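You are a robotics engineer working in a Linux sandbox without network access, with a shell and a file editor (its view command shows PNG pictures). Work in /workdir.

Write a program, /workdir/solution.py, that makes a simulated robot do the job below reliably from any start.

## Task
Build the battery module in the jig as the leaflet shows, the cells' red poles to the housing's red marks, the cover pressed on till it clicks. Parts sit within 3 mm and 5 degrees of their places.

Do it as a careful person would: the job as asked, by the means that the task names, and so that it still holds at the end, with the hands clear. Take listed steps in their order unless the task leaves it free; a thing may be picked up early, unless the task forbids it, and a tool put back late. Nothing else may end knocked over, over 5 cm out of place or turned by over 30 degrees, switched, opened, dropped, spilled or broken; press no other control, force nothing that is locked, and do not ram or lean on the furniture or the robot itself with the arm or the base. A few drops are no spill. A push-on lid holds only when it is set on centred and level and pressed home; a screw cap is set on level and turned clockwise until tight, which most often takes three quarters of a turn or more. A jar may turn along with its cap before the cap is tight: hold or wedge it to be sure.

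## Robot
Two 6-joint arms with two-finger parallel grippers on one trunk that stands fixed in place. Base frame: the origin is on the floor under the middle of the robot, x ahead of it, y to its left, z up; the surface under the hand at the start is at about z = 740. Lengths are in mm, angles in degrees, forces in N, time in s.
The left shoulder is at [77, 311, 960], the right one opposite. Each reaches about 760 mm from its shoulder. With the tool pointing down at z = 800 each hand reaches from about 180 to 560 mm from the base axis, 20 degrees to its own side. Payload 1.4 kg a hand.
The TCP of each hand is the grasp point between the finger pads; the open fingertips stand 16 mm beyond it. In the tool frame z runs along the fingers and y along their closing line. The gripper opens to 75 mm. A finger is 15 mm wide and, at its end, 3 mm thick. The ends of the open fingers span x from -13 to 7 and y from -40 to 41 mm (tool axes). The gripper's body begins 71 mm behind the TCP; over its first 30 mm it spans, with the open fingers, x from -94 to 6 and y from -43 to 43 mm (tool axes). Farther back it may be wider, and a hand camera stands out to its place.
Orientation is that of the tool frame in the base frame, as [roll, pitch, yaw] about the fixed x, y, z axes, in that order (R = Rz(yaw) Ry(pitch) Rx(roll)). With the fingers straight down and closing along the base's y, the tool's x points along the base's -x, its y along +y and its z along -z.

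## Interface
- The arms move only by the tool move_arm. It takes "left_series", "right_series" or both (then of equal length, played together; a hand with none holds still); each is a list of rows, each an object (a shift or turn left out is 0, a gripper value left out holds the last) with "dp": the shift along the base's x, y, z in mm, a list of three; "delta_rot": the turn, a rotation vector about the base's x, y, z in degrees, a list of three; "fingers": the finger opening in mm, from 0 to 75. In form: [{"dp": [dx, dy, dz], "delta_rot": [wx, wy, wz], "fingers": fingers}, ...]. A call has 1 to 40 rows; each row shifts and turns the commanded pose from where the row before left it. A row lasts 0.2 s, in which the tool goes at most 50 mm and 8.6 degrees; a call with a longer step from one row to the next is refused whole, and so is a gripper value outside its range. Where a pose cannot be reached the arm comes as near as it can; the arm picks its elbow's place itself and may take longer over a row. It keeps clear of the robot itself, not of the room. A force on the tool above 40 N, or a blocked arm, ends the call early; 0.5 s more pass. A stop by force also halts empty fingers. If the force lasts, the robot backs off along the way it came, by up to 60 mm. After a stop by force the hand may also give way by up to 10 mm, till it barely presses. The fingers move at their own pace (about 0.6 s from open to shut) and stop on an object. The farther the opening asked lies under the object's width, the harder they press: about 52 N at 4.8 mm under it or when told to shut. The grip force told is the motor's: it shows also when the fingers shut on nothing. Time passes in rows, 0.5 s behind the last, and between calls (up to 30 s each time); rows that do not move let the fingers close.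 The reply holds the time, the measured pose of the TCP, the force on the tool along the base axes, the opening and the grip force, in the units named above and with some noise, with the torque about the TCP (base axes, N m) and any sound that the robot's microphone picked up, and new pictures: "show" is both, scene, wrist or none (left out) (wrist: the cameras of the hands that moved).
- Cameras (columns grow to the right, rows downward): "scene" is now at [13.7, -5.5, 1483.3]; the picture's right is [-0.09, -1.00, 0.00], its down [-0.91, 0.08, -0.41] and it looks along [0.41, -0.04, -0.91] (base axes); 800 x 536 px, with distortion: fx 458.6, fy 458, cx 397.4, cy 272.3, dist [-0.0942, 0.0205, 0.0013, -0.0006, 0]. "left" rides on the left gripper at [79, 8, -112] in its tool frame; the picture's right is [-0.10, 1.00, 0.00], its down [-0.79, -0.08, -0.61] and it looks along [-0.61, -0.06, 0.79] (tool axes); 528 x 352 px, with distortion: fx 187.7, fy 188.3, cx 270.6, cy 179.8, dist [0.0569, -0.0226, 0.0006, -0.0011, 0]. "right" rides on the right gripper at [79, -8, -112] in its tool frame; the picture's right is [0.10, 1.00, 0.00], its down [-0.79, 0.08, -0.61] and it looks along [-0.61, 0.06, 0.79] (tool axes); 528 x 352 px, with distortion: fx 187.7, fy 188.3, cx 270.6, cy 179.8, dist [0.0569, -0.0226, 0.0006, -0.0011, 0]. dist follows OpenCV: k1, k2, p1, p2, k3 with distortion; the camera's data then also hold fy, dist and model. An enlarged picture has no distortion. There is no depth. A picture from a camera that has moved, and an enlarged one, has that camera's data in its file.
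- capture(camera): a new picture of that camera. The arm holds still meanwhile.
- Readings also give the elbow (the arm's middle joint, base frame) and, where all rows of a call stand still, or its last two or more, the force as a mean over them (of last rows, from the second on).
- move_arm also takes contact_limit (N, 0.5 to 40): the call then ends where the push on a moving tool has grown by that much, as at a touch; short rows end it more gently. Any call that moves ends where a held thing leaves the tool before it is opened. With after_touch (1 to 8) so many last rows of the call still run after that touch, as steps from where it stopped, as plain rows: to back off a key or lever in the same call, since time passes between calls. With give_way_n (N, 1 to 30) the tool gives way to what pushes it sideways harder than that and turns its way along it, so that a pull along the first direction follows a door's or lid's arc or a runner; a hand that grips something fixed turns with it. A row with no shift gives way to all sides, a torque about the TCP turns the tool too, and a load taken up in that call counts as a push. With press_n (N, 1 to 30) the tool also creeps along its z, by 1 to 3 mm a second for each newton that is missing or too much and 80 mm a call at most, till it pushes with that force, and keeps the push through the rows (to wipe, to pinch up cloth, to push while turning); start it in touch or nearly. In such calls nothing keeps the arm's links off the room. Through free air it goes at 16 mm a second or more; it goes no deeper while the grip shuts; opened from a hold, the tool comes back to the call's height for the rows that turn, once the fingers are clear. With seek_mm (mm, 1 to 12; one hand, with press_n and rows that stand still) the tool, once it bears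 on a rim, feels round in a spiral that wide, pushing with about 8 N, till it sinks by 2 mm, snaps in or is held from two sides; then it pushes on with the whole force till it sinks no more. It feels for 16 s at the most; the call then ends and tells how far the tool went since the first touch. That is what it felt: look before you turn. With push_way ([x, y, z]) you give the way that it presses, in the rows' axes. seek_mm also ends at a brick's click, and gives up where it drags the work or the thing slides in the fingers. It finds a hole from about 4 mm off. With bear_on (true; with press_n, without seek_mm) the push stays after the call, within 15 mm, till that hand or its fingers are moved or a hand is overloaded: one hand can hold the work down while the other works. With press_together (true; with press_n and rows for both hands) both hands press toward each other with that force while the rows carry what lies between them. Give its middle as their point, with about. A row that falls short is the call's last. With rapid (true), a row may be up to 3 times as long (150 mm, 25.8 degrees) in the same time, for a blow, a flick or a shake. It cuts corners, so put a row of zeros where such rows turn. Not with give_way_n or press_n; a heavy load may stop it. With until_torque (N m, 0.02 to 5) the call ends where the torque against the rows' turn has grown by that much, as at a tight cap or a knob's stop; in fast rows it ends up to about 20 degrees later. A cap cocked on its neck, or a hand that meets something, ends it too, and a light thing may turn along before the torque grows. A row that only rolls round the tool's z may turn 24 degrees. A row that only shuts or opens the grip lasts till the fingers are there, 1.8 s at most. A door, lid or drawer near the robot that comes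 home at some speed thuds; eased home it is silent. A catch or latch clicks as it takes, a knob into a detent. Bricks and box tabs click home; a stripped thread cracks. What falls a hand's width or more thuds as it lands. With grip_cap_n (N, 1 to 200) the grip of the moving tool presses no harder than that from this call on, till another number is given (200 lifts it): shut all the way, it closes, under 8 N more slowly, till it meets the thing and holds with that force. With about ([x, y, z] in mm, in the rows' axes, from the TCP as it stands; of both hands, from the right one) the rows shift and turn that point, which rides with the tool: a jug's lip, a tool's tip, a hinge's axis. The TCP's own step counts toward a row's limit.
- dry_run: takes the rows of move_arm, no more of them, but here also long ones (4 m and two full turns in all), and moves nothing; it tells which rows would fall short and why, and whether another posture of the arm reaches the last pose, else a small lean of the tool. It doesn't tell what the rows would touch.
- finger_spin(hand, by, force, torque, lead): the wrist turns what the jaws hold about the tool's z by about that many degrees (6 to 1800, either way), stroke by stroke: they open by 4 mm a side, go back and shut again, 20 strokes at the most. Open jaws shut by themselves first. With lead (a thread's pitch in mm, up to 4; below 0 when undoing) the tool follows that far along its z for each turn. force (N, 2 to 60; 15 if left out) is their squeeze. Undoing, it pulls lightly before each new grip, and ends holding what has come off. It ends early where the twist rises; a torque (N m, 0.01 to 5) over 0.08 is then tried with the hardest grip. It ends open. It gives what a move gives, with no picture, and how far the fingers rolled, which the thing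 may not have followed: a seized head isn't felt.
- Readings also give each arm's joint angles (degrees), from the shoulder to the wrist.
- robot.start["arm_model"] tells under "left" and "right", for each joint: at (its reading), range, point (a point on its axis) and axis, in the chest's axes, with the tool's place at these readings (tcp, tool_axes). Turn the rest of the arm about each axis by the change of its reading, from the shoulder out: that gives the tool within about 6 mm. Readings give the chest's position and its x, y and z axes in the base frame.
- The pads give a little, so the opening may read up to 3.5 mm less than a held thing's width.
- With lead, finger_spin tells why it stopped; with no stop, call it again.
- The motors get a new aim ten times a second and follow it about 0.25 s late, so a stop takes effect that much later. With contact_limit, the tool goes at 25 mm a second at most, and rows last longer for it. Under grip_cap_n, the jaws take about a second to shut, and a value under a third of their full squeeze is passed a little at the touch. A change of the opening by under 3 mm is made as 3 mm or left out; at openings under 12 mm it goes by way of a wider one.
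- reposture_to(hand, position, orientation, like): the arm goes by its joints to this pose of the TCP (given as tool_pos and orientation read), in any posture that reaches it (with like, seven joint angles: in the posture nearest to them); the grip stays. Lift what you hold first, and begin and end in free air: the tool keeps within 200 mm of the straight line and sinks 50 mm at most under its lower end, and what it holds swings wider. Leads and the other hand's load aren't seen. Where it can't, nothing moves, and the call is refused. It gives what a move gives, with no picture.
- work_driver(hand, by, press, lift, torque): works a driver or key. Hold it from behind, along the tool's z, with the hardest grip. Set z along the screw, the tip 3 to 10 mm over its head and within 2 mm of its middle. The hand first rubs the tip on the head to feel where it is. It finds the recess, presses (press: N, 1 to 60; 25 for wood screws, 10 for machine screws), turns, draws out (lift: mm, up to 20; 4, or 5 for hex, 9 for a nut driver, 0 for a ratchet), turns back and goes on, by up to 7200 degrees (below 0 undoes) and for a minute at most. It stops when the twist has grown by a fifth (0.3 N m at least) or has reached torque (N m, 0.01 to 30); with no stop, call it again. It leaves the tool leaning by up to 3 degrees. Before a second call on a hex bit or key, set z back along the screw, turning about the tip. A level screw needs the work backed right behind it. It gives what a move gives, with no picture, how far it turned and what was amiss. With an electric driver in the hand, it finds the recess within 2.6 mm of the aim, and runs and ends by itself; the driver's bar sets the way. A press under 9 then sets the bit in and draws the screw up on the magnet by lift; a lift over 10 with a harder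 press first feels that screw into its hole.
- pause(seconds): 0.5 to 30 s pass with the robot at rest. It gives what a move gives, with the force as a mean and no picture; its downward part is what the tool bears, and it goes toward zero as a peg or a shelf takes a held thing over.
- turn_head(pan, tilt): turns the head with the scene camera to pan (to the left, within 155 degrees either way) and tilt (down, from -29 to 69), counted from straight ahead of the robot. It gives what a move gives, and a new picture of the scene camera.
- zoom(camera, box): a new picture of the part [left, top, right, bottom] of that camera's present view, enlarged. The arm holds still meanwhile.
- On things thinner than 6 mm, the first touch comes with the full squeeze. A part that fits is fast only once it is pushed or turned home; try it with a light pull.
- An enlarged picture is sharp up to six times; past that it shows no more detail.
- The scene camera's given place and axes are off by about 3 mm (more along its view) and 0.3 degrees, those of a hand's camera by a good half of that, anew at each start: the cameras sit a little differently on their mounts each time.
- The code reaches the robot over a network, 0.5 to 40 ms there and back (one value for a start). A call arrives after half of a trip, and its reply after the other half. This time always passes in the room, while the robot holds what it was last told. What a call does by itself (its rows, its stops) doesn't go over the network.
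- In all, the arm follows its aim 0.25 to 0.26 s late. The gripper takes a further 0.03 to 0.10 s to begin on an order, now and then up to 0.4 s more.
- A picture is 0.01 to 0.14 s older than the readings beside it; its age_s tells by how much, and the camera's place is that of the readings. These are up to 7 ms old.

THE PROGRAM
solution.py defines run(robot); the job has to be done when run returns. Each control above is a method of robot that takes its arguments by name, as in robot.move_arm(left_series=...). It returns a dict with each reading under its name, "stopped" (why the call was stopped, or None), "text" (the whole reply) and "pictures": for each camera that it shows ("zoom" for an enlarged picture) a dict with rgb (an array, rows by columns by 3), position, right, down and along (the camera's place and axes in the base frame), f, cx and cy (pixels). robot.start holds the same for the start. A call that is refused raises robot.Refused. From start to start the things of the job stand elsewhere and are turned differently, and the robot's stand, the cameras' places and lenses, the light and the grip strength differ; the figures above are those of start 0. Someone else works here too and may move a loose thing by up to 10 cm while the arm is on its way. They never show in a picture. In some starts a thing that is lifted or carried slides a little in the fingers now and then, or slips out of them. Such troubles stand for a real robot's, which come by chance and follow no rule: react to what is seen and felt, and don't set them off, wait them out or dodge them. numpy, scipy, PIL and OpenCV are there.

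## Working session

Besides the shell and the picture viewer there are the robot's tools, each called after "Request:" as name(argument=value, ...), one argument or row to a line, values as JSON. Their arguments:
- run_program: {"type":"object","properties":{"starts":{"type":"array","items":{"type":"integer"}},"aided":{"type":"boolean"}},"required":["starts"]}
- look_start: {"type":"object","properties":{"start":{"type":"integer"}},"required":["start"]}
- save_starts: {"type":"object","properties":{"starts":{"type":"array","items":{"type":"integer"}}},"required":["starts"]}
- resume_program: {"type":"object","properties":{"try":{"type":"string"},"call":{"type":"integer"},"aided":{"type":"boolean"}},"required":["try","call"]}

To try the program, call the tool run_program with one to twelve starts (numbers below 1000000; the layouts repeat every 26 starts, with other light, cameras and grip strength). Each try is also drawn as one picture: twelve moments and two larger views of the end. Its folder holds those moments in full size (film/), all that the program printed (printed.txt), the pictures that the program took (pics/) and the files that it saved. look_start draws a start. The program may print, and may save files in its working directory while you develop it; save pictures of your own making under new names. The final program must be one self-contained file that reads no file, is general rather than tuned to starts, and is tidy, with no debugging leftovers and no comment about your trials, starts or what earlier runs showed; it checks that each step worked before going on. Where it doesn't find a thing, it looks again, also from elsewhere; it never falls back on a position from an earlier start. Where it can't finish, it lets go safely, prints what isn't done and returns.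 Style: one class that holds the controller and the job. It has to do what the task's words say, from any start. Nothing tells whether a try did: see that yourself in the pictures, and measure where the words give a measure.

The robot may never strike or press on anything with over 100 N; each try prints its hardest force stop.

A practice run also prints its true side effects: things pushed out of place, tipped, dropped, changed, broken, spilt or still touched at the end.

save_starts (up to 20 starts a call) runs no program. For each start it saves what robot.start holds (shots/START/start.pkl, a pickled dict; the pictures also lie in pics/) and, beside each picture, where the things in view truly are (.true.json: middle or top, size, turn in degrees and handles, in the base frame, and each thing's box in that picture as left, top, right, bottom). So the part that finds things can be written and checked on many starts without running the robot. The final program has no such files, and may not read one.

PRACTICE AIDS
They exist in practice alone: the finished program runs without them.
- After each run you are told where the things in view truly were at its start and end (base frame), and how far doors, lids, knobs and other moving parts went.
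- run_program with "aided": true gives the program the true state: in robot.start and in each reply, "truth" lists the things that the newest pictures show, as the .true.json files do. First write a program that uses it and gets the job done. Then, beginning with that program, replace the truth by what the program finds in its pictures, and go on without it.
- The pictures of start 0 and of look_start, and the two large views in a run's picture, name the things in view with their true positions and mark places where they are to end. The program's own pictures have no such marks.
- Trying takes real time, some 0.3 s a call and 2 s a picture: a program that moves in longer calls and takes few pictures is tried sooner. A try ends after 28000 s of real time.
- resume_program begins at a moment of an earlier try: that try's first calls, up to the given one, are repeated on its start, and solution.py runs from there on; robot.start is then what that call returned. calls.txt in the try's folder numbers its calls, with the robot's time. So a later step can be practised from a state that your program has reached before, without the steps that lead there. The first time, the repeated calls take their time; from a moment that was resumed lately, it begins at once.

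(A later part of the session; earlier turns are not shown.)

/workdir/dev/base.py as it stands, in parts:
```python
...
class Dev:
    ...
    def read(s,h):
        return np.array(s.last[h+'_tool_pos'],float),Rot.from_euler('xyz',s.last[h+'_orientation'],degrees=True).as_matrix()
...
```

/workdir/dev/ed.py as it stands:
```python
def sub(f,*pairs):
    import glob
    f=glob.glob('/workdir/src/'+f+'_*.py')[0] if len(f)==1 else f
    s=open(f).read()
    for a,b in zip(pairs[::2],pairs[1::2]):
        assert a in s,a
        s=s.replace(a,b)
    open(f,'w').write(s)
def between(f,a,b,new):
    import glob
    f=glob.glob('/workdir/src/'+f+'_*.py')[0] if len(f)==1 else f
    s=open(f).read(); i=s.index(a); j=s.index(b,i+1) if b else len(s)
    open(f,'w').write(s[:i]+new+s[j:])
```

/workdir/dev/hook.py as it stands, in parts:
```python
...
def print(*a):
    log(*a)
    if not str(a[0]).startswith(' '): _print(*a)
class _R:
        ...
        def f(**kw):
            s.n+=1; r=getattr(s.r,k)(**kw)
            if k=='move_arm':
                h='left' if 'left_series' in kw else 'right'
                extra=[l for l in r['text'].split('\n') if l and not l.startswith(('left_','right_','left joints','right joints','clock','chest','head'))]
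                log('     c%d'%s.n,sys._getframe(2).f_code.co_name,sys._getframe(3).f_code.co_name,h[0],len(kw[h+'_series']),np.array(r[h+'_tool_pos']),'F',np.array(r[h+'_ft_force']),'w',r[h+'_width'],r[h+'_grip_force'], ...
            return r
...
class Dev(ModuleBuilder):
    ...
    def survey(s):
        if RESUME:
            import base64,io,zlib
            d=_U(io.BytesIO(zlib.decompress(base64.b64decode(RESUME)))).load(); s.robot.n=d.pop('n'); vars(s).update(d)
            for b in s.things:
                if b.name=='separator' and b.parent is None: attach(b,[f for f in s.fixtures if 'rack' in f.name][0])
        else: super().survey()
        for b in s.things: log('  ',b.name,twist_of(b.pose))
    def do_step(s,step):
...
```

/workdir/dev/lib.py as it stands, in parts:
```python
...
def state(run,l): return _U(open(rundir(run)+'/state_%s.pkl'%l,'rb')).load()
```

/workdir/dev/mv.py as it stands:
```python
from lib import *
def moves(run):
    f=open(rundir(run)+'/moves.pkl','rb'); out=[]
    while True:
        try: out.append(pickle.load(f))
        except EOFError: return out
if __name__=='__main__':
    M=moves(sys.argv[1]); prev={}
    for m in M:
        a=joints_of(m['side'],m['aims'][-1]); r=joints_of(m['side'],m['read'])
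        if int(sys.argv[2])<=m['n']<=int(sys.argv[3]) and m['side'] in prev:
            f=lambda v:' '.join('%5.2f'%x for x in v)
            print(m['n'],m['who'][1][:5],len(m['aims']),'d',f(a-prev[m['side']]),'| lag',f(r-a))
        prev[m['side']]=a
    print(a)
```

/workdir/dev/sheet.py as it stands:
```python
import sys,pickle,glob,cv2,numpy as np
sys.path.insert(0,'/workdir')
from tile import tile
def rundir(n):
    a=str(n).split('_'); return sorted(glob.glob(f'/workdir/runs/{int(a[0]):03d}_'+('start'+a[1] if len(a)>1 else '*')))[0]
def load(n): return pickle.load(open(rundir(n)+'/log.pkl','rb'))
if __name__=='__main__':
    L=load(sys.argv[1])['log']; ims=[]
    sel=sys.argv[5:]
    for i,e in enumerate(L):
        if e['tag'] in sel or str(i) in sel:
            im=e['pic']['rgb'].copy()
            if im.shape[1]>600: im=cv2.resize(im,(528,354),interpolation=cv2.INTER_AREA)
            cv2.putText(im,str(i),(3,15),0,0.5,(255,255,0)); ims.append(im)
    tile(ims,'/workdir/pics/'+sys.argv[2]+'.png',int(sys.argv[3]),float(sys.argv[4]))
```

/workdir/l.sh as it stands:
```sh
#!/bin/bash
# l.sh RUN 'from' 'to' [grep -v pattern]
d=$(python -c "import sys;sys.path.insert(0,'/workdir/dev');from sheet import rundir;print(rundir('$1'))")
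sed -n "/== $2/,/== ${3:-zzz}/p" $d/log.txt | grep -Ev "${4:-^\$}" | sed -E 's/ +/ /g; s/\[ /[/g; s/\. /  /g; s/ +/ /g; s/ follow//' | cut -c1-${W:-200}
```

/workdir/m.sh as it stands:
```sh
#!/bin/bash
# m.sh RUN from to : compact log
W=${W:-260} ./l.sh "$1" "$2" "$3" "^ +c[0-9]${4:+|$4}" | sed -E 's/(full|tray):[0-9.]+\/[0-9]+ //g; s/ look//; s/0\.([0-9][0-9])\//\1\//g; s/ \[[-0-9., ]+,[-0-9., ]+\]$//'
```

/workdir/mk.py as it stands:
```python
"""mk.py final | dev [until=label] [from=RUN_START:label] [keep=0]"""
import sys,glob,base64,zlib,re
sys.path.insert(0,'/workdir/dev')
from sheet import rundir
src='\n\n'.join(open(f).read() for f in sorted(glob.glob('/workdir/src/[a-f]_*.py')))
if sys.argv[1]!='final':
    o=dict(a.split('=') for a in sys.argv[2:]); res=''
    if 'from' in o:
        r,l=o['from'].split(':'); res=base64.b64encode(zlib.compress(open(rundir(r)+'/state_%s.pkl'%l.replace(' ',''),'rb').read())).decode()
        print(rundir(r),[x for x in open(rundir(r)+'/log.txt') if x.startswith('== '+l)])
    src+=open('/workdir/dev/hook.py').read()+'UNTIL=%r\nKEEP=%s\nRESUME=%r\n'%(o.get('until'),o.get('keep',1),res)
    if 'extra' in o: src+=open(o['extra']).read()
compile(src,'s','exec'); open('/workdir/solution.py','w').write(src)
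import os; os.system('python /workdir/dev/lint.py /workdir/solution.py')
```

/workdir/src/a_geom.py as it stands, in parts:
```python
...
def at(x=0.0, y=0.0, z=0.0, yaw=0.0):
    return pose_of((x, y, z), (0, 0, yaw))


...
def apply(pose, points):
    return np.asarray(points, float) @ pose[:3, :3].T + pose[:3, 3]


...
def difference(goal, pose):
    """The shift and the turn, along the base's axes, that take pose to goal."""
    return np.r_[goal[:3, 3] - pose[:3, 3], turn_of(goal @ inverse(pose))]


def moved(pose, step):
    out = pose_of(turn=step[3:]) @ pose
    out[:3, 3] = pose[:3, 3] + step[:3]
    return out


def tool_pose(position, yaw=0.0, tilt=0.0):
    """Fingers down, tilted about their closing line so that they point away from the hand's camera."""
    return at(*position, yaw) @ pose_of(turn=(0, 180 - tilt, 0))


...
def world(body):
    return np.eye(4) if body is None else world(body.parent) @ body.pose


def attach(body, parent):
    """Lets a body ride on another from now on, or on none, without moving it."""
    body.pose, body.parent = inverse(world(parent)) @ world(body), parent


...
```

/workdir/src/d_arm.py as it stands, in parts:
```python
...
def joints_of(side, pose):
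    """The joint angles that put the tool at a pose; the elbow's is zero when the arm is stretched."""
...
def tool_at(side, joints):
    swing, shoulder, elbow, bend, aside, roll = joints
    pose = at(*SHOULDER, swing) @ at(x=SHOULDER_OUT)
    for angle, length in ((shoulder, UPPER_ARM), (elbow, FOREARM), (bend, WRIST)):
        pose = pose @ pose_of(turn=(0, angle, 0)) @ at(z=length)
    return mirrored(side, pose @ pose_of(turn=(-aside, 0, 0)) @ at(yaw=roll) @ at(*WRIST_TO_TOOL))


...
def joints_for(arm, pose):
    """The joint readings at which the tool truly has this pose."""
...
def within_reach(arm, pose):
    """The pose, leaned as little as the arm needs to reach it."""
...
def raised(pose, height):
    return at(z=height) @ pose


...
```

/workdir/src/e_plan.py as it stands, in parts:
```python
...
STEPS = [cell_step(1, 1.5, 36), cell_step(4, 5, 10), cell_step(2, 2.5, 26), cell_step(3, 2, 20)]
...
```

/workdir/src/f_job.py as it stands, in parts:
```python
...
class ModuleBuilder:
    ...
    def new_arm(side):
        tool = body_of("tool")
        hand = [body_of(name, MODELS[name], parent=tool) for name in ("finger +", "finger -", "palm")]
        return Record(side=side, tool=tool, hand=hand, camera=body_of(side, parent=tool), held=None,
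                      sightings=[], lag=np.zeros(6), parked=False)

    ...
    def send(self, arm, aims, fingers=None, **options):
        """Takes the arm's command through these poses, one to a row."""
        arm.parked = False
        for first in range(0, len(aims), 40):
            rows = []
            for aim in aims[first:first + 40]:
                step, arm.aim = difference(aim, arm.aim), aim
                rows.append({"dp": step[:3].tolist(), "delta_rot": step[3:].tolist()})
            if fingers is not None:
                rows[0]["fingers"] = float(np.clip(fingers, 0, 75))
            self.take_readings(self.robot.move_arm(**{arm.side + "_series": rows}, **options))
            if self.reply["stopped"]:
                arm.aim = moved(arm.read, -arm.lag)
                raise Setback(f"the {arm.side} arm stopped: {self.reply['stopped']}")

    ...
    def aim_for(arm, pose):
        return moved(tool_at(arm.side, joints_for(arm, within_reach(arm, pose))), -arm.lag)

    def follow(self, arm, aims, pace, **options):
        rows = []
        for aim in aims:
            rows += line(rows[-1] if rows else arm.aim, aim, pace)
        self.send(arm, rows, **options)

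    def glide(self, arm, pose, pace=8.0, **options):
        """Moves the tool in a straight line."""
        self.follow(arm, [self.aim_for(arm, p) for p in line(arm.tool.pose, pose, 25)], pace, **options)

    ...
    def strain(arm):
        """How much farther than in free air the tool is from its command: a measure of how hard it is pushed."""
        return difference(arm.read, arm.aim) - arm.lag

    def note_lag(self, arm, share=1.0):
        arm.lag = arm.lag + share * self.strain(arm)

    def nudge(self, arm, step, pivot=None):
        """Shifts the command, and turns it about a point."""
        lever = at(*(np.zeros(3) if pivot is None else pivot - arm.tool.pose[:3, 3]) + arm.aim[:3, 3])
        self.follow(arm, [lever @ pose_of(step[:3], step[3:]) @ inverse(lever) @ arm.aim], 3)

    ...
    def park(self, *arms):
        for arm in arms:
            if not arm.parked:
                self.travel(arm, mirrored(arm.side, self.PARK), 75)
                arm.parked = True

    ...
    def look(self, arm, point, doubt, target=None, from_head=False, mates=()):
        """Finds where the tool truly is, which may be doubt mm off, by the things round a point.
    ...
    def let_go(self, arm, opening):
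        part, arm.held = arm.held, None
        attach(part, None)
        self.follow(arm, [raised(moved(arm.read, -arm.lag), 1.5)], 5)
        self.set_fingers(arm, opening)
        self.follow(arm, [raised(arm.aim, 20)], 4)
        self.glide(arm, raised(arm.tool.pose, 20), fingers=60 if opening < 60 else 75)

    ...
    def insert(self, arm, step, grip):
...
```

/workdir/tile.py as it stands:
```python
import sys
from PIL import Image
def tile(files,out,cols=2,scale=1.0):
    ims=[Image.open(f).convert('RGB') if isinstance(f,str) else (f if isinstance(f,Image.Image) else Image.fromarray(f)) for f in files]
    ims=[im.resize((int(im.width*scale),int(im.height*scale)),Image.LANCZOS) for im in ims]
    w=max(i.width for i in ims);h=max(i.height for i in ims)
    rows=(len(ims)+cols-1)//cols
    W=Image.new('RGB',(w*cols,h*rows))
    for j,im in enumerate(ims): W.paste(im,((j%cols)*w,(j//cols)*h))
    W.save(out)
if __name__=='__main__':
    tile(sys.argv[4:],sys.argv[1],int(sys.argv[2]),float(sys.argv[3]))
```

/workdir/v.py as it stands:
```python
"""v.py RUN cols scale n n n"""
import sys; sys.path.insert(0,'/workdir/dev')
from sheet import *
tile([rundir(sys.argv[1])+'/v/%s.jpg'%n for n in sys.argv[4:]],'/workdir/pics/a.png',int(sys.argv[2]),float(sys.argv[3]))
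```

View /workdir/pics/a.png

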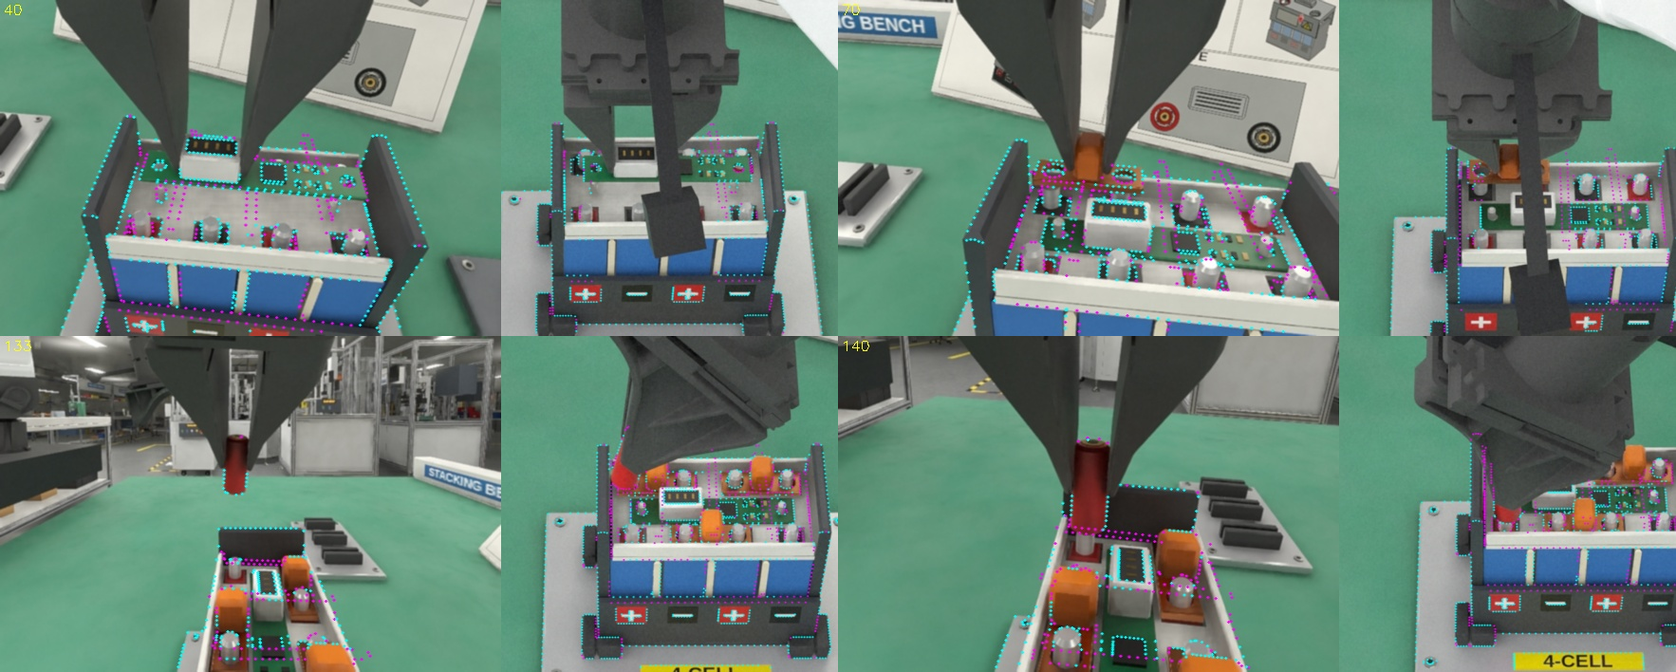

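```bash
cd /workdir && W=420 ./l.sh 19 'red pillar' 'black pillar' | grep -E "travel" ; python dev/mv.py 19 974 990; grep -c "reach" runs/019_start0/log.txt
```

```text
974 trave 28 d -23.33  7.85  0.00 18.57 -26.17 69.37 | lag -0.03 -24.74 30.68 -9.89 -5.13 -2.48
976 nudge 30 d -3.01  8.50  0.00 -10.03  7.34  4.47 | lag  0.25 -31.42 45.86 -16.30 -6.87 -0.74
978 nudge 1 d -0.65 -0.08  0.00 -0.99  1.28 -0.40 | lag  0.15 -31.37 46.33 -16.27 -6.91 -0.32
980 nudge 6 d -0.03  1.72  0.00 -2.03 -0.00  0.10 | lag  0.19 -32.31 47.58 -17.04 -6.75 -0.32
982 nudge 4 d -0.06  1.08  0.00 -1.12 -0.01 -0.07 | lag  0.17 -32.70 48.63 -17.70 -6.75 -0.18
984 pick 2 d  0.00  0.00  0.00  0.00  0.00  0.00 | lag  0.17 -32.82 48.88 -17.96 -6.77 -0.26
985 glide 7 d -0.01 -3.17  0.00  2.65  0.18  0.15 | lag  0.27 -31.54 47.12 -17.16 -6.79 -0.30
988 trave 52 d 20.04 -22.63 26.59 -32.94 67.28 -157.03 | lag -1.76 -20.25 21.28 -0.70  6.14  0.63
[-29.59   5.53 117.82  43.29  -1.15 -20.05]
6
```

```bash
cd /workdir && grep "reach" runs/019_start0/log.txt | cut -c1-700 | head -3; grep -E "c97[34]|c98[78]" runs/019_start0/log.txt | cut -c1-100; cat > dev/t.py <<'E'
from lib import *
from mv import moves
for m in moves(19):
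    if m['n'] in(974,):
        for a in m['aims'][::3]: print(a[:3,3],joints_of('right',a))
S=state(19,'redpillar'); print(S['arms']['right'].lag)
for s in S['arms']['right'].sightings[-12:]: print(*s)
E
python dev/t.py
```

```text
     c694 send follow r 4 [509.6 -38.1 882.6] F [-3.9 -1.8  0.6] w 21.1 52.4  right hand out of reach, approached as far as the arm can: row 2 (row 2: the arm can't take that pose from this posture; short by 4.0 mm and 0.0 degrees)
     c706 send follow r 3 [505.9 -40.2 865.8] F [ 2.5  2.2 -2.8] w 21.1 52.4  right hand out of reach, approached as far as the arm can: row 1 (row 1: the arm can't take that pose from this posture; short by 5.0 mm and 0.0 degrees)
     c712 send follow r 2 [509.9 -36.4 867.2] F [-0.6 -0.5  2.2] w 21.1 52.2  right hand out of reach, approached as far as the arm can: row 1 (row 1: the arm can't take that pose from this posture; short by 3.0 mm and 0.0 degrees)
     c973 send do_step r 1 [496.3 -47.4 879.8] F [ 0.6  0.1 -2.5] w 60.3 0.0 
     c974 send follow r 28 [ 534.3 -314.1  893.4] F [-10.9  -2.8  -2. ] w 29.3 0.0  right hand out o
     c987 send follow r 40 [504.8 -80.8 904.8] F [6.1 1.4 0.6] w 12.5 52.0 
     c988 send follow r 12 [498.  -17.4 905.1] F [-0.8 -1.1  1.3] w 12.5 52.0 
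[540.45 -19.26 875.34] [ 31.97  72.86   0.    92.56 -13.16  30.12]
[545.15 -53.49 875.37] [ 29.17  72.72   0.    95.85 -16.64  38.59]
[549.86 -87.79 875.37] [ 26.26  72.69   0.    99.09 -20.01  47.06]
[ 554.59 -122.14  875.4 ] [ 23.32  72.77   0.   102.2  -23.36  55.54]
[ 559.37 -156.49  875.51] [ 20.33  72.95   0.   105.28 -26.62  64.08]
[ 564.21 -190.85  875.73] [ 17.35  73.25   0.   108.25 -29.86  72.68]
[ 569.09 -225.23  876.05] [ 14.36  73.68   0.   111.19 -32.99  81.42]
[ 573.93 -259.66  876.46] [ 11.42  74.23   0.   114.08 -36.1   90.26]
[ 579.01 -293.91  860.88] [  8.54  76.56   0.   115.39 -39.11  99.34]
[ 580.07 -293.26  812.73] [  8.64  81.57   0.   110.47 -39.27  99.45]
[-44.18 -28.43  18.31   2.82  -6.26  -1.73]
[ 9.02 31.69 90.17 35.91 -5.27 10.29] [-0.61 -1.06  1.71 -2.14  1.48 -2.46]
[10.03 35.16 91.21 29.82 -6.   11.35] [-0.82 -0.8   1.64 -2.18  1.73 -2.67]
[ 32.68  57.51  35.44  66.75 -14.21  32.26] [-0.53 -1.32  2.88 -2.67  1.22 -2.64]
[ 32.53  57.93  25.97  75.91 -14.19  32.14] [-0.38 -2.14  4.63 -3.72  1.13 -2.53]
[ 1.36 29.38 94.32 34.12 -2.71  3.2 ] [-0.88 -0.95  1.41 -1.95  1.69 -2.39]
[ 1.46 32.14 97.2  26.   -1.7   2.6 ] [-0.75 -0.86  1.6  -2.12  1.66 -2.48]
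[ 27.14  49.08  51.7   57.89 -12.33  27.79] [-0.32 -1.29  2.65 -2.73  1.16 -2.61]
[ 27.35  48.4   46.01  63.42 -11.85  27.81] [-0.32 -1.14  2.66 -2.52  1.38 -2.52]
[-7.67 30.58 92.69 33.7  -0.47 -2.18] [-0.8  -0.92  1.22 -1.74  1.67 -2.29]
[-7.79 34.1  93.74 28.34  0.12 -2.55] [-0.65 -0.79  1.11 -1.38  1.54 -2.02]
[ 32.22  45.33  57.94  56.31 -14.22  31.9 ] [-0.68 -1.    2.11 -2.27  1.47 -2.55]
[ 32.3   43.77  53.71  61.56 -14.7   31.85] [-0.53 -1.08  2.6  -2.59  1.36 -2.55]
```

```bash
cd /workdir && ./m.sh 19 'board' 'bar 1' | sed -E 's/(sepa|hous|cell|bar|red |blac|cove):[0-9.]+\/[0-9]+ //g; s/ strain \[([^ ]+ [^ ]+ [^ ]+).*/ s \1/' | sed -n '10,40p'; cat > dev/t.py <<'E'
from lib import *
from mv import moves
for m in moves(19):
    if 680<m['n']<716: print(m['n'],m['q'])
print([ (j['range']) for j in pickle.load(open('shots/0/start.pkl','rb'))['arm_model']['right']['joints']])
E
python dev/t.py
```

```text
 #28 boar:94/177 | tool[0.6 0 1.3 0 -0.2 0.1]
 approach [1 0.6 -10.8 0.1 -0.3 0.5]
 #29 boar:90/153 |
 approach [1.3 0.3 0.5 -0 -0.3 0.2]
 #30 boar*:94/123 | tool[-0.6 0.3 -1.2 -0 0.3 0 ] boar[1.4 0.2 -0.9 -0 -6 -0.2]
 #31 fram:89/279 boar*:93/235 | tool[-0.9 0.3 0.2 -0.2 0.3 -0.3] boar[0.1 0.1 -0.3 -0.2 -1 -0.2]
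 lower [3 -2 -47.2 -2.1 4.1 0.3] over 39.2 s 0 0 0
 #32 fram:88/293 boar*:91/264 | tool[-1 -0.4 -0.2 0 -0.2 0.2]
 lower [2.7 0 -42.3 -1.3 2.8 0.6] over 34.3 s -0.9 -0.4 0.5
 #33 fram:96/280 boar*:89/262 | tool[0.4 0.1 0.6 0 -0.1 -0.1]
 lower [2.6 2.4 -40.6 -0.8 2.2 1 ] over 32.6 s -1.7 -1.4 1.5
 #34 fram:91/271 boar*:83/253 | tool[-0.7 -1.4 -0.9 -0.1 0.1 -0.2]
 lower [7.5 5.2 -34.2 -0.1 0.9 0.8] over 26.2 s -3.1 -1.8 0.2
 #35 fram:93/291 boar*:87/239 | tool[1.6 1 1 -0.1 0.6 -0 ] boar[-0.2 0.2 0.2 -0.3 -0.7 -0.1]
 lower [3 2.8 -35.8 -0.4 1.8 0.9] over 27.8 s -2.4 -1.7 2.8
 #36 fram:91/289 boar*:88/249 | tool[-0.1 0 0.3 0.2 -1.2 -0 ] boar[0.4 0.1 -0.3 -0.4 0.6 -0.3]
 lower [4.5 3.3 -34.4 -0.5 2 0.6] over 26.4 s -2.3 -1.7 1.7
 #37 fram:84/293 boar*:68/231 | tool[1.3 1 -0.2 -0.4 1.2 0.4] boar[-0.5 0.2 0.4 -0.8 0.1 -1.1]
 lower [5.1 4.1 -27.7 0.1 -0.2 -0.6] over 19.7 s -2.9 -2.3 -0.1
 #38 fram:85/279 boar*:91/250 | tool[1.7 0.5 -0.4 0.1 -0.4 -0.4]
 lower [7.6 5.6 -18.1 0.9 -0.5 0.4] over 10.1 s -3.6 -2.5 -1
 #39 fram:87/279 boar*:90/236 |
 lower [7.3 5.3 -18.3 1 -0.4 0.7] over 10.3 s -3.4 -2.4 0.9
 #40 fram:86/295 boar*:81/259 | tool[0.4 0.6 1.5 -0 -0.2 -0.1]
 lower [2.6 0.8 -21.2 -0.2 0.6 0.4] over 13.2 s -1.9 -1.1 2.4
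 #41 fram:82/276 boar*:82/261 |
 lower [2.5 0.8 -21.1 -0.4 0.6 0.4] over 13.1 s -1.5 -0.6 2.3
 #42 fram:82/274 boar*:92/220 | tool[-0.5 -0.2 -1.8 -0.2 0.5 -0.1]
 lower [5.3 2.6 -11 0.2 -0.2 0.5] over 3.0 s -2 -0.9 -0.8
 #43 fram:85/293 boar*:92/231 |
 lower [4 1.8 -11.2 -0.1 0.2 0.5] over 3.2 s -1.8 -0.8 0.3
682 [30.7, 60.5, 0.0, 32.1, 72.5, 98.3, 32.1]
685 [30.5, 66.3, 0.0, 21.9, 78.7, 98.3, 32.2]
688 [30.2, 68.6, 0.0, 17.8, 81.4, 98.3, 32.1]
691 [30.4, 68.2, 0.0, 19.9, 81.1, 98.3, 32.1]
694 [30.3, 68.9, 0.0, 18.4, 81.1, 98.3, 32.1]
697 [30.3, 69.8, 0.0, 17.0, 82.1, 98.3, 32.0]
700 [30.2, 70.7, 0.0, 16.6, 82.4, 98.1, 31.6]
703 [30.3, 72.0, 0.0, 16.0, 82.9, 98.1, 31.7]
706 [30.3, 71.9, 0.0, 16.0, 82.7, 98.1, 31.7]
709 [30.3, 72.0, 0.0, 15.5, 81.9, 97.6, 31.7]
712 [30.3, 72.0, 0.0, 15.5, 81.8, 97.6, 31.7]
715 [30.2, 71.8, 0.0, 17.7, 80.6, 97.5, 31.7]Traceback (most recent call last):
  File "/workdir/dev/t.py", line 5, in <module>
    print([ (j['range']) for j in pickle.load(open('shots/0/start.pkl','rb'))['arm_model']['right']['joints']])
                                  ~~~~~~~~~~~~~~~~~~~~~~~~~~~~~~~~~~~~~~~~~~~~~~~~~~~~~~~~~~~~~~~~~^^^^^^^^^^
KeyError: 'joints'
```

```bash
cd /workdir && python - <<'E'
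import sys; sys.path.insert(0,'dev')
from ed import *
sub('f',"sightings=[], lag=np.zeros(6), parked","sightings=[], parked",
"""            if self.reply["stopped"]:
                arm.aim = moved(arm.read, -arm.lag)
""","""            if self.reply["stopped"] or "out of reach" in self.reply["text"]:
                arm.aim = arm.read
            if self.reply["stopped"]:
""",
"return moved(tool_at(arm.side, joints_for(arm, within_reach(arm, pose))), -arm.lag)","return tool_at(arm.side, joints_for(arm, within_reach(arm, pose)))",
"difference(arm.read, arm.aim) - arm.lag","difference(arm.read, arm.aim)",
"        arm.lag = arm.lag + share * self.strain(arm)\n",'''        """Takes what the tool lags behind its command, in free air, as the zero of the strain."""
        arm.aim = moved(arm.aim, share * self.strain(arm))
''',
"raised(moved(arm.read, -arm.lag), 1.5)","raised(arm.read, 1.5)")
sub('dev/hook.py',"""            for b in s.things:
                if b.name=='separator' and b.parent is None: attach(b,[f for f in s.fixtures if 'rack' in f.name][0])
""","""            for a in s.arms.values():
                if hasattr(a,'lag'): a.aim=a.read; del a.lag
            for t in STEPS:
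                if t.label in s.placed and t.name!='cell': s.placed[t.label].pose=t.place
""")
E
cat > dev/x_press.py <<'E'

def run(robot):
    d=Dev(_R(robot,0)); d.survey(); step=STEPS[-1]
    try:
        d.do_step(step)
        a=d.arms['right']; c=d.placed['cover']
        top=apply(world(c),(0,0,74))
        d.glide(a,tool_pose(top+(0,0,20),20,25)@at(z=-15),fingers=0); d.note_lag(a)
        for h in (12,6):
            d.look(a,top,6,c,True)
            e=difference(tool_pose(top+(0,0,h),20,25)@at(x=-6,z=-15),a.tool.pose); print('e',e); d.nudge(a,e*(1,1,1,0,0,0))
        for k in range(12):
            d.nudge(a,np.r_[0,0,-4,0,0,0]); print(k,d.strain(a),a.read[:3,3],d.reply['right_ft_force'],[l for l in d.reply['text'].split('\n') if not l.startswith(('left','right','clock','chest','head'))])
            if k%2: d.look(a,top,6,c,True)
            if 'click' in d.reply['text']: break
        print(d.reply.keys())
        d.follow(a,[raised(a.read,20)],4); d.look(a,top,6,c,True)
        d.park(a)
    except Exception: print(traceback.format_exc()[-900:])
E
grep "^== " runs/019_start0/log.txt | tail -1; tail -4 runs/019_start0/log.txt | cut -c1-100; sed -i 's/        d.do_step(step)$/        d.do_step(STEPS[-2]); d.do_step(step)/' dev/x_press.py; python mk.py dev "from=19:black pillar" extra=dev/x_press.py
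```

```text
== black pillar call 1036 t 604
      #171 look full:0.94/430 hous:0.89/293 cell:0.50/26 cell:0.80/25 cell:0.45/33 cell:1.00/17 tray
   placed [ 0.6  0.8 -0.   0.1 -0.5  0.3]
     c1105 send follow r 21 [ 236.4 -471.3  917.6] F [-0.5  3.  -0.9] w 75.0 0.0 
real 688.1841239929199
unused tilt_of
/workdir/runs/019_start0 ['== black pillar call 1036 t 604\n']
```

Request:
resume_program(
  try="runs/019_start0",
  call=1036,
)

```text
start 0: the program ran to its end; ended at 938 s after 184 calls; force stops 0; side effects: none; picture: runs/020_start0/film.png
truly, at the start (base frame, mm): prismatic cell middle [519.0, 278.0, 783.0], turned -116.0 degrees; prismatic cell middle [395.0, 202.0, 783.0], turned -117.0 degrees; prismatic cell middle [371.0, 62.0, 783.0], turned -69.0 degrees; prismatic cell middle [461.0, 120.0, 783.0], turned -109.0 degrees; cell separator middle [620.0, 231.0, 777.0], turned -90.0 degrees; cell separator middle [620.0, 184.0, 777.0], turned -90.0 degrees; cell separator middle [620.0, 139.0, 777.0], turned -90.0 degrees; pole frame middle [630.0, -196.0, 746.0], turned -92.0 degrees; sense board middle [529.0, -245.0, 762.0], turned -90.0 degrees; bus bar middle [490.0, -237.0, 757.0], turned -91.0 degrees; bus bar middle [479.0, -295.0, 757.0], turned -90.0 degrees; bus bar middle [482.0, -361.0, 757.0], turned -93.0 degrees; red terminal pillar middle [529.0, -330.0, 764.0], turned -90.0 degrees; black terminal pillar middle [529.0, -380.0, 764.0], turned -90.0 degrees; vented cover middle [693.0, -406.0, 777.0], turned -74.0 degrees
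truly, at the end (base frame, mm): prismatic cell middle [515.0, -63.0, 795.0], turned -90.0 degrees; prismatic cell middle [514.0, -36.0, 795.0], turned 90.0 degrees; prismatic cell middle [514.0, -9.0, 795.0], turned -90.0 degrees; prismatic cell middle [514.0, -90.0, 795.0], turned 90.0 degrees; cell separator middle [514.0, -77.0, 793.0], turned -90.0 degrees; cell separator middle [515.0, -50.0, 793.0], turned -90.0 degrees; cell separator middle [514.0, -22.0, 793.0], turned -90.0 degrees; pole frame middle [516.0, -50.0, 833.0], turned 88.0 degrees; sense board middle [517.0, -50.0, 837.0], turned -92.0 degrees; bus bar middle [539.0, -18.0, 845.0], turned -90.0 degrees; bus bar middle [537.0, -75.0, 847.0], turned -92.0 degrees; red terminal pillar middle [512.0, -11.0, 843.0], turned 84.0 degrees; black terminal pillar middle [514.0, -93.0, 841.0], turned -91.0 degrees; vented cover middle [516.0, -64.0, 860.0], turned -94.0 degrees
e [ -1.9 -11.7  -8.    0.3   0.9   2.5]
e [14.3 -0.7 -7.8 10.3 -3.6  3.7]
0 [-11.2  -4.4  -4.8  -1.3   2.9   1. ] [523.9 -65.7 939.1] [3.5, 2.9, 2.6] []
1 [-10.7  -3.7  -3.6  -1.3   2.9   1. ] [524.4 -65.  936.3] [3.0, 1.7, 2.2] []
2 [-11.4  -4.1  -5.6  -1.4   3.    0.9] [523.7 -65.4 930.3] [5.7, 3.7, 2.0] []
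3 [-10.1  -4.2  -3.1  -1.3   2.6   1. ] [525.  -65.5 928.8] [6.4, 3.6, 5.8] []
4 [-10.   -4.   -0.   -1.    2.3   1. ] [525.1 -65.3 927.9] [5.4, 3.2, 9.4] []
5 [-8.8 -3.9  3.  -0.8  1.9  1. ] [526.3 -65.2 926.9] [2.9, 2.2, 12.9] []
6 [-5.7 -2.4  6.3 -0.4  0.9  1. ] [529.4 -63.7 926.2] [1.1, 1.0, 14.9] []
7 [-5.3 -2.1  9.6 -0.3  0.7  1. ] [529.8 -63.4 925.5] [0.1, 1.1, 17.5] []
8 [-3.7 -1.5 12.8 -0.1  0.2  1. ] [531.4 -62.8 924.7] [-0.9, -2.1, 19.5] []
9 [ 1.  -0.7 16.1  0.1 -1.1  0.8] [536.1 -62.  924. ] [-3.1, -1.7, 21.3] []
10 [ 9.2 -5.   7.6 -1.  -2.5  0.5] [544.3 -66.3 911.5] [4.8, -1.3, 8.5] []
11 [10.4 -4.5  9.9 -1.  -2.7  0.5] [545.5 -65.8 909.8] [4.6, -0.5, 11.0] []
dict_keys(['stopped', 'text', 'clock', 'left_tool_pos', 'left_orientation', 'left_ft_force', 'left_torque', 'left_width', 'left_grip_force', 'left_joint angles', 'left_elbow', 'right_tool_pos', 'right_orientation', 'right_ft_force', 'right_torque', 'right_width', 'right_grip_force', 'right_joint angles', 'right_elbow', "right joints allow a turn about the tool's z of", 'chest position', 'chest axes', 'head pan, tilt', 'pictures'])
```

```bash
cd /workdir && sed -i 's/; s\/ \\\[\[-0-9., \]+,\[-0-9., \]+\\\]\$\/\/'"'"'/; s\/ strain \\[([^ ]+ [^ ]+ [^ ]+).*\/ s \\1\/'"'"'/' m.sh; cat m.sh; W=500 ./m.sh 20 'cover' zzz | sed -E 's/(sepa|cell|bar|red |blac|fram|boar):[0-9.]+\/[0-9]+ //g' | head -70
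```

```text
#!/bin/bash
# m.sh RUN from to : compact log
W=${W:-260} ./l.sh "$1" "$2" "$3" "^ +c[0-9]${4:+|$4}" | sed -E 's/(full|tray):[0-9.]+\/[0-9]+ //g; s/ look//; s/0\.([0-9][0-9])\//\1\//g; s/ strain \[([^ ]+ [^ ]+ [^ ]+).*/ s \1/'
== cover call 1114 t 483
 #27 cove:94/369 | tool[0.8 0 -0.2 0.5 0.2 -0.1]
 approach [2.3 -2 -41.7 -0.5 -0.2 -0.9]
 #28 cove:82/513 | tool[0.2 0.6 -0.1 0 0 0 ]
 approach [-1.5 -1.5 -15.5 0.1 0.2 0.1]
 #29 cove:87/430 | tool[0.3 2.1 0.3 -0.1 0.1 0 ] cove[-0.1 -0.7 -0 0 -0 -0.1]
 approach [-1.1 -1.6 -5.3 0.1 0.2 0.2]
 #30 cove:89/413 |
 approach [-0.8 -1.3 -0.6 0.1 0.2 0.2]
 #31 cove*:89/350 |
 #32 hous:61/111 cove*:83/587 | tool[-2.4 0.9 -0.9 -0 0.2 1.3]
 lower [4.5 -0.6 -87.2 0.5 -0.9 -1.4] over 19.2 s 0 0 0
 #33 hous:60/60 cove*:89/714 | tool[0.2 1.5 0.2 -0.3 0.3 -0.6] cove[-0.4 0.3 0.3 -0.5 -0.5 -0.1]
 lower [4.6 1.7 -81.7 0.8 -0.9 -0.5] over 13.7 s -1.1 -1 0.1
 #34 hous:71/55 cove*:88/690 | tool[0.3 0.7 -0.1 -0.1 0 -0.1] cove[-0.1 0.4 0.1 -0.6 -0 -0.1]
 lower [1 0.2 -78.3 0.4 -0.2 0.1] over 10.3 s -0.6 -0.4 0.6
 #35 hous:77/60 cove*:88/686 | cove[0 0.3 -0 -0.5 0 -0.1]
 lower [0 0.3 -71.8 0.2 -0.2 0.3] over 3.8 s -0.2 -0.1 -0.7
 #36 hous:76/62 cove*:88/675 | tool[-0.6 -0.2 0.1 0.1 -0.2 0.1]
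 lower [-0.4 -0.3 -71.6 -0.1 0.1 0.3] over 3.6 s 0.2 0 0.2
 #37 hous:65/68 cove*:87/659 |
 lower [0.2 0.2 -69.9 -0.1 0.1 0.3] over 1.9 s 0.1 -0.4 -0.1
 #38 hous:72/74 cove*:88/660 |
 lower [-0.8 -0.3 -69 -0.2 0.4 0.4] over 1.0 s 0.5 0 1.3
 #39 hous:68/74 cove*:87/652 |
 lower [-0.4 0.4 -67.3 -0.2 0.2 0.4] over -0.7 s 0.9 -0.4 0.4
 #40 hous:59/85 cove*:87/650 | tool[0.5 -0.5 0.1 -0.1 -0.1 -0.2]
 lower [-0.3 0.6 -65.6 -0.1 0.3 0.5] over -2.4 s 0.5 -0.2 1.1
 #41 hous:66/88 cove*:87/626 | tool[1 -0.4 -0.7 -0.6 0 -0.5] cove[0 0.4 -0 -0.5 0 -0.1]
 lower [-0.9 1.5 -62.6 0.4 0.3 1.1] over -5.4 s 0.3 -0.4 1.3
 #42 hous:68/102 cove*:87/621 |
 lower [-1.3 1.4 -56.2 0.5 0.4 1.1] over -11.8 s 1 -0.7 1.3
 #43 hous:63/101 cove*:87/611 | tool[0.1 -0.2 1.1 0.2 -0.2 -0 ]
 lower [-1.5 0.9 -55.7 -0 0.7 0.7] over -12.3 s 1.7 -1.6 6.3
 #44 hous:61/102 cove*:87/596 | tool[0.6 -1.4 0.1 -0.1 0.1 -0.1] cove[0.6 0.7 -0.8 -0.6 0.8 0.2]
 lower [-2 0.8 -55.1 -0.2 0.3 0.5] over -12.9 s 3.1 -0.7 7.3
 #45 hous:62/106 cove*:87/580 | cove[0.2 0.8 -0.2 -0.7 0.2 0.3]
 lower [-2.4 0.8 -54.9 -0.1 0.1 0.3] over -13.1 s 3.7 -0.8 8.1
 #46 hous:85/97 cove*:86/575 | hous[-0.6 0.1 -0 -0 0 -0 ] cove[0 0.8 -0 -0.6 0 0.3]
 lower [-2.6 0.7 -55 -0.2 0.1 0.3] over -13.0 s 3.4 -1.3 8.1
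 #47 hous:90/93 cove*:87/575 | cove[0 0.8 -0 -0.6 0 0.3]
 lower [-2.5 0.6 -55 -0.2 0.2 0.3] over -13.0 s 4 -1.7 8
 #48 hous:94/96 cove*:86/580 | tool[-0.6 -0.1 0.3 -0 -0.2 -0.1] cove[0 0.8 -0 -0.7 0 0.2]
 lower [-2.2 0.6 -55.4 -0.2 0.3 0.3] over -12.6 s 3.9 -1.9 8.1
 #49 hous:91/94 cove*:85/576 | tool[-0.7 0 0.8 0.1 0 -0.1] cove[-0 0.8 -0 -0.7 -0 0.2]
 lower [-2 0.4 -55.7 -0.1 0.4 0.4] over -12.3 s 4.3 -2 7.5
 #50 hous:97/38 cove:11/779 | tool[-0.9 0.2 2.9 -0.7 0.8 -0.7] cove[-1.7 1.5 -0 -0.1 -0.1 8.2]
 placed [-2 1.9 55.7 0 -0.5 7.8]
 #51 cove:14/1114 | tool[-6.4 10.6 -4.9 -1.6 2.6 0.1] cove[-4 -0.8 -0 0.6 -0.1 -4.9]
e [-1.9 -11.7 -8 0.3 0.9 2.5]
 #52 cove:18/1081 | tool[-5.4 4.8 7.2 -8.7 1.5 -1.9] cove[-1.9 1.3 -0 0.7 0 -2 ]
e [14.3 -0.7 -7.8 10.3 -3.6 3.7]
0 [-11.2 -4.4 -4.8 -1.3 2.9 1 ] [523.9 -65.7 939.1] [3.5, 2.9, 2.6] []
1 [-10.7 -3.7 -3.6 -1.3 2.9 1 ] [524.4 -65 936.3] [3.0, 1.7, 2.2] []
 #53 cove:23/907 | tool[-3 2.4 13 -6.8 -0.6 -0.8] cove[-3 2.4 -0 0.6 0 -0.9]
2 [-11.4 -4.1 -5.6 -1.4 3 0.9] [523.7 -65.4 930.3] [5.7, 3.7, 2.0] []
3 [-10.1 -4.2 -3.1 -1.3 2.6 1 ] [525 -65.5 928.8] [6.4, 3.6, 5.8] []
 #54 cove:40/799 | tool[4.7 3.4 8.5 -2.9 -0.7 -2.2] cove[-2.1 -3.1 0 -0.3 -0.4 -4.4]
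4 [-10 -4 -0 -1 2.3 1 ] [525.1 -65.3 927.9] [5.4, 3.2, 9.4] []
5 [-8.8 -3.9 3 -0.8 1.9 1 ] [526.3 -65.2 926.9] [2.9, 2.2, 12.9] []
 #55 cove:55/722 | tool[8.3 6.5 2.4 2.8 -4.7 3.8] cove[-2.3 -0.5 -0 -0.1 -0.1 -1.1]
6 [-5.7 -2.4 6.3 -0.4 0.9 1 ] [529.4 -63.7 926.2] [1.1, 1.0, 14.9] []
7 [-5.3 -2.1 9.6 -0.3 0.7 1 ] [529.8 -63.4 925.5] [0.1, 1.1, 17.5] []
 #56 cove:55/860 | tool[-6.2 -1.6 1.5 0.1 -3.5 2.3] cove[-1 0.5 -0 -0.3 -0.3 1.5]
8 [-3.7 -1.5 12.8 -0.1 0.2 1 ] [531.4 -62.8 924.7] [-0.9, -2.1, 19.5] []
9 [1 -0.7 16.1 0.1 -1.1 0.8] [536.1 -62 924 ] [-3.1, -1.7, 21.3] []
 #57 cove:50/729 | tool[-7 -1.3 1.3 -0.3 -4.2 3.1] cove[0.6 0.4 -0 -0.3 0 1.4]
10 [9.2 -5 7.6 -1 -2.5 0.5] [544.3 -66.3 911.5] [4.8, -1.3, 8.5] []
11 [10.4 -4.5 9.9 -1 -2.7 0.5] [545.5 -65.8 909.8] [4.6, -0.5, 11.0] []
 #58 cove:46/696 | tool[3.9 3.5 5.9 -8.4 -1.3 -0.2] cove[-0.1 1.6 0 -0 0.7 -1 ]
```

```bash
cd /workdir && python v.py 20 2 0.95 32 39 47 50
```

```text
(no output)
```

View /workdir/pics/a.png

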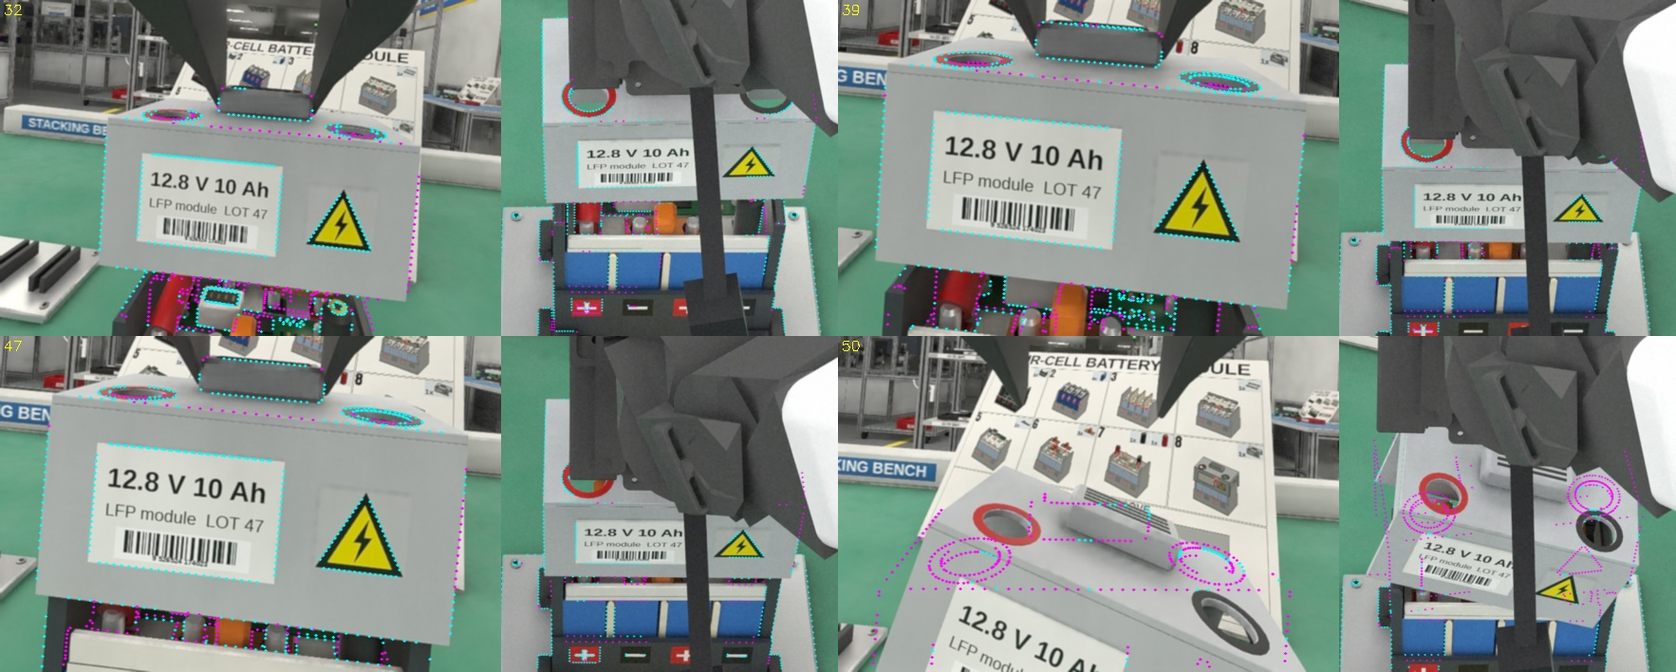

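```bash
cd /workdir && cat > dev/t.py <<'E'
from lib import *
from mv import moves
Q=lambda q:np.array([q[0],q[1],q[3]-13.76,q[4]+13.76,90-q[5],q[6]])
def jac(side,q): return np.array([difference(tool_at(side,q+.01*e),tool_at(side,q))/.01 for e in np.eye(6)]).T
M=[m for m in moves(20) if m['who'][1]=='nudge'][-12:]
T=[];L=[]
for m in M:
    q=Q(m['q']); J=jac('right',q); tau=J[:3].T@np.array(m['F'])*180/np.pi/1000+J[3:].T@np.array(m['T'])
    T.append(tau);L.append(q-joints_of('right',m['aims'][-1])); print(tau,L[-1])
T=np.array(T);L=np.array(L)
print([np.polyfit(L[:,k],T[:,k],1)[0].round(2) for k in range(6)],'Nm/deg',q)
E
python dev/t.py
```

```text
[ 0.48 -1.3  -1.62 -1.12  0.1   0.09] [ 0.04  0.2  -0.02  2.97  0.56 -0.72]
[ 0.03 -1.11 -1.33 -0.87 -0.04  0.07] [ 0.04  0.37 -0.54  3.22  0.56 -0.72]
[ 0.32 -1.11 -1.97 -1.63  0.07  0.13] [ 0.04  0.42 -0.31  3.14  0.56 -0.72]
[ 0.09 -3.09 -3.35 -2.05  0.01  0.15] [ 0.04  0.23 -0.63  3.24  0.56 -0.82]
[ 0.17 -4.84 -4.25 -2.    0.01  0.12] [ 0.04 -0.27 -0.2   2.92  0.56 -0.82]
[ 0.32 -6.5  -4.77 -1.58  0.08  0.11] [-0.06 -0.41 -0.53  2.88  0.56 -0.82]
[ 0.14 -7.52 -5.04 -1.3  -0.03  0.1 ] [-0.06 -0.66 -0.62  2.23  0.56 -0.82]
[ 0.45 -8.83 -5.71 -1.3   0.07  0.1 ] [-0.06 -0.74 -1.17  2.65  0.56 -0.82]
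[-0.79 -9.81 -5.89 -0.96 -0.26 -0.01] [-0.06 -1.03 -1.19  2.37  0.46 -0.92]
[ -0.16 -10.8   -6.23  -0.84  -0.12   0.11] [-0.06 -1.25 -1.27  1.26  0.06 -1.02]
[-1.79 -4.58 -3.69 -1.53 -0.62 -0.07] [-0.36 -0.48 -0.22 -1.25 -1.34 -1.72]
[-1.34 -5.87 -4.56 -1.75 -0.46 -0.03] [-0.36 -0.53 -0.64 -0.98 -1.44 -1.72]
[np.float64(4.5), np.float64(5.99), np.float64(3.07), np.float64(0.02), np.float64(0.28), np.float64(0.16)] Nm/deg [27.2  44.7  47.04 58.66 -7.2   9.4 ]
```

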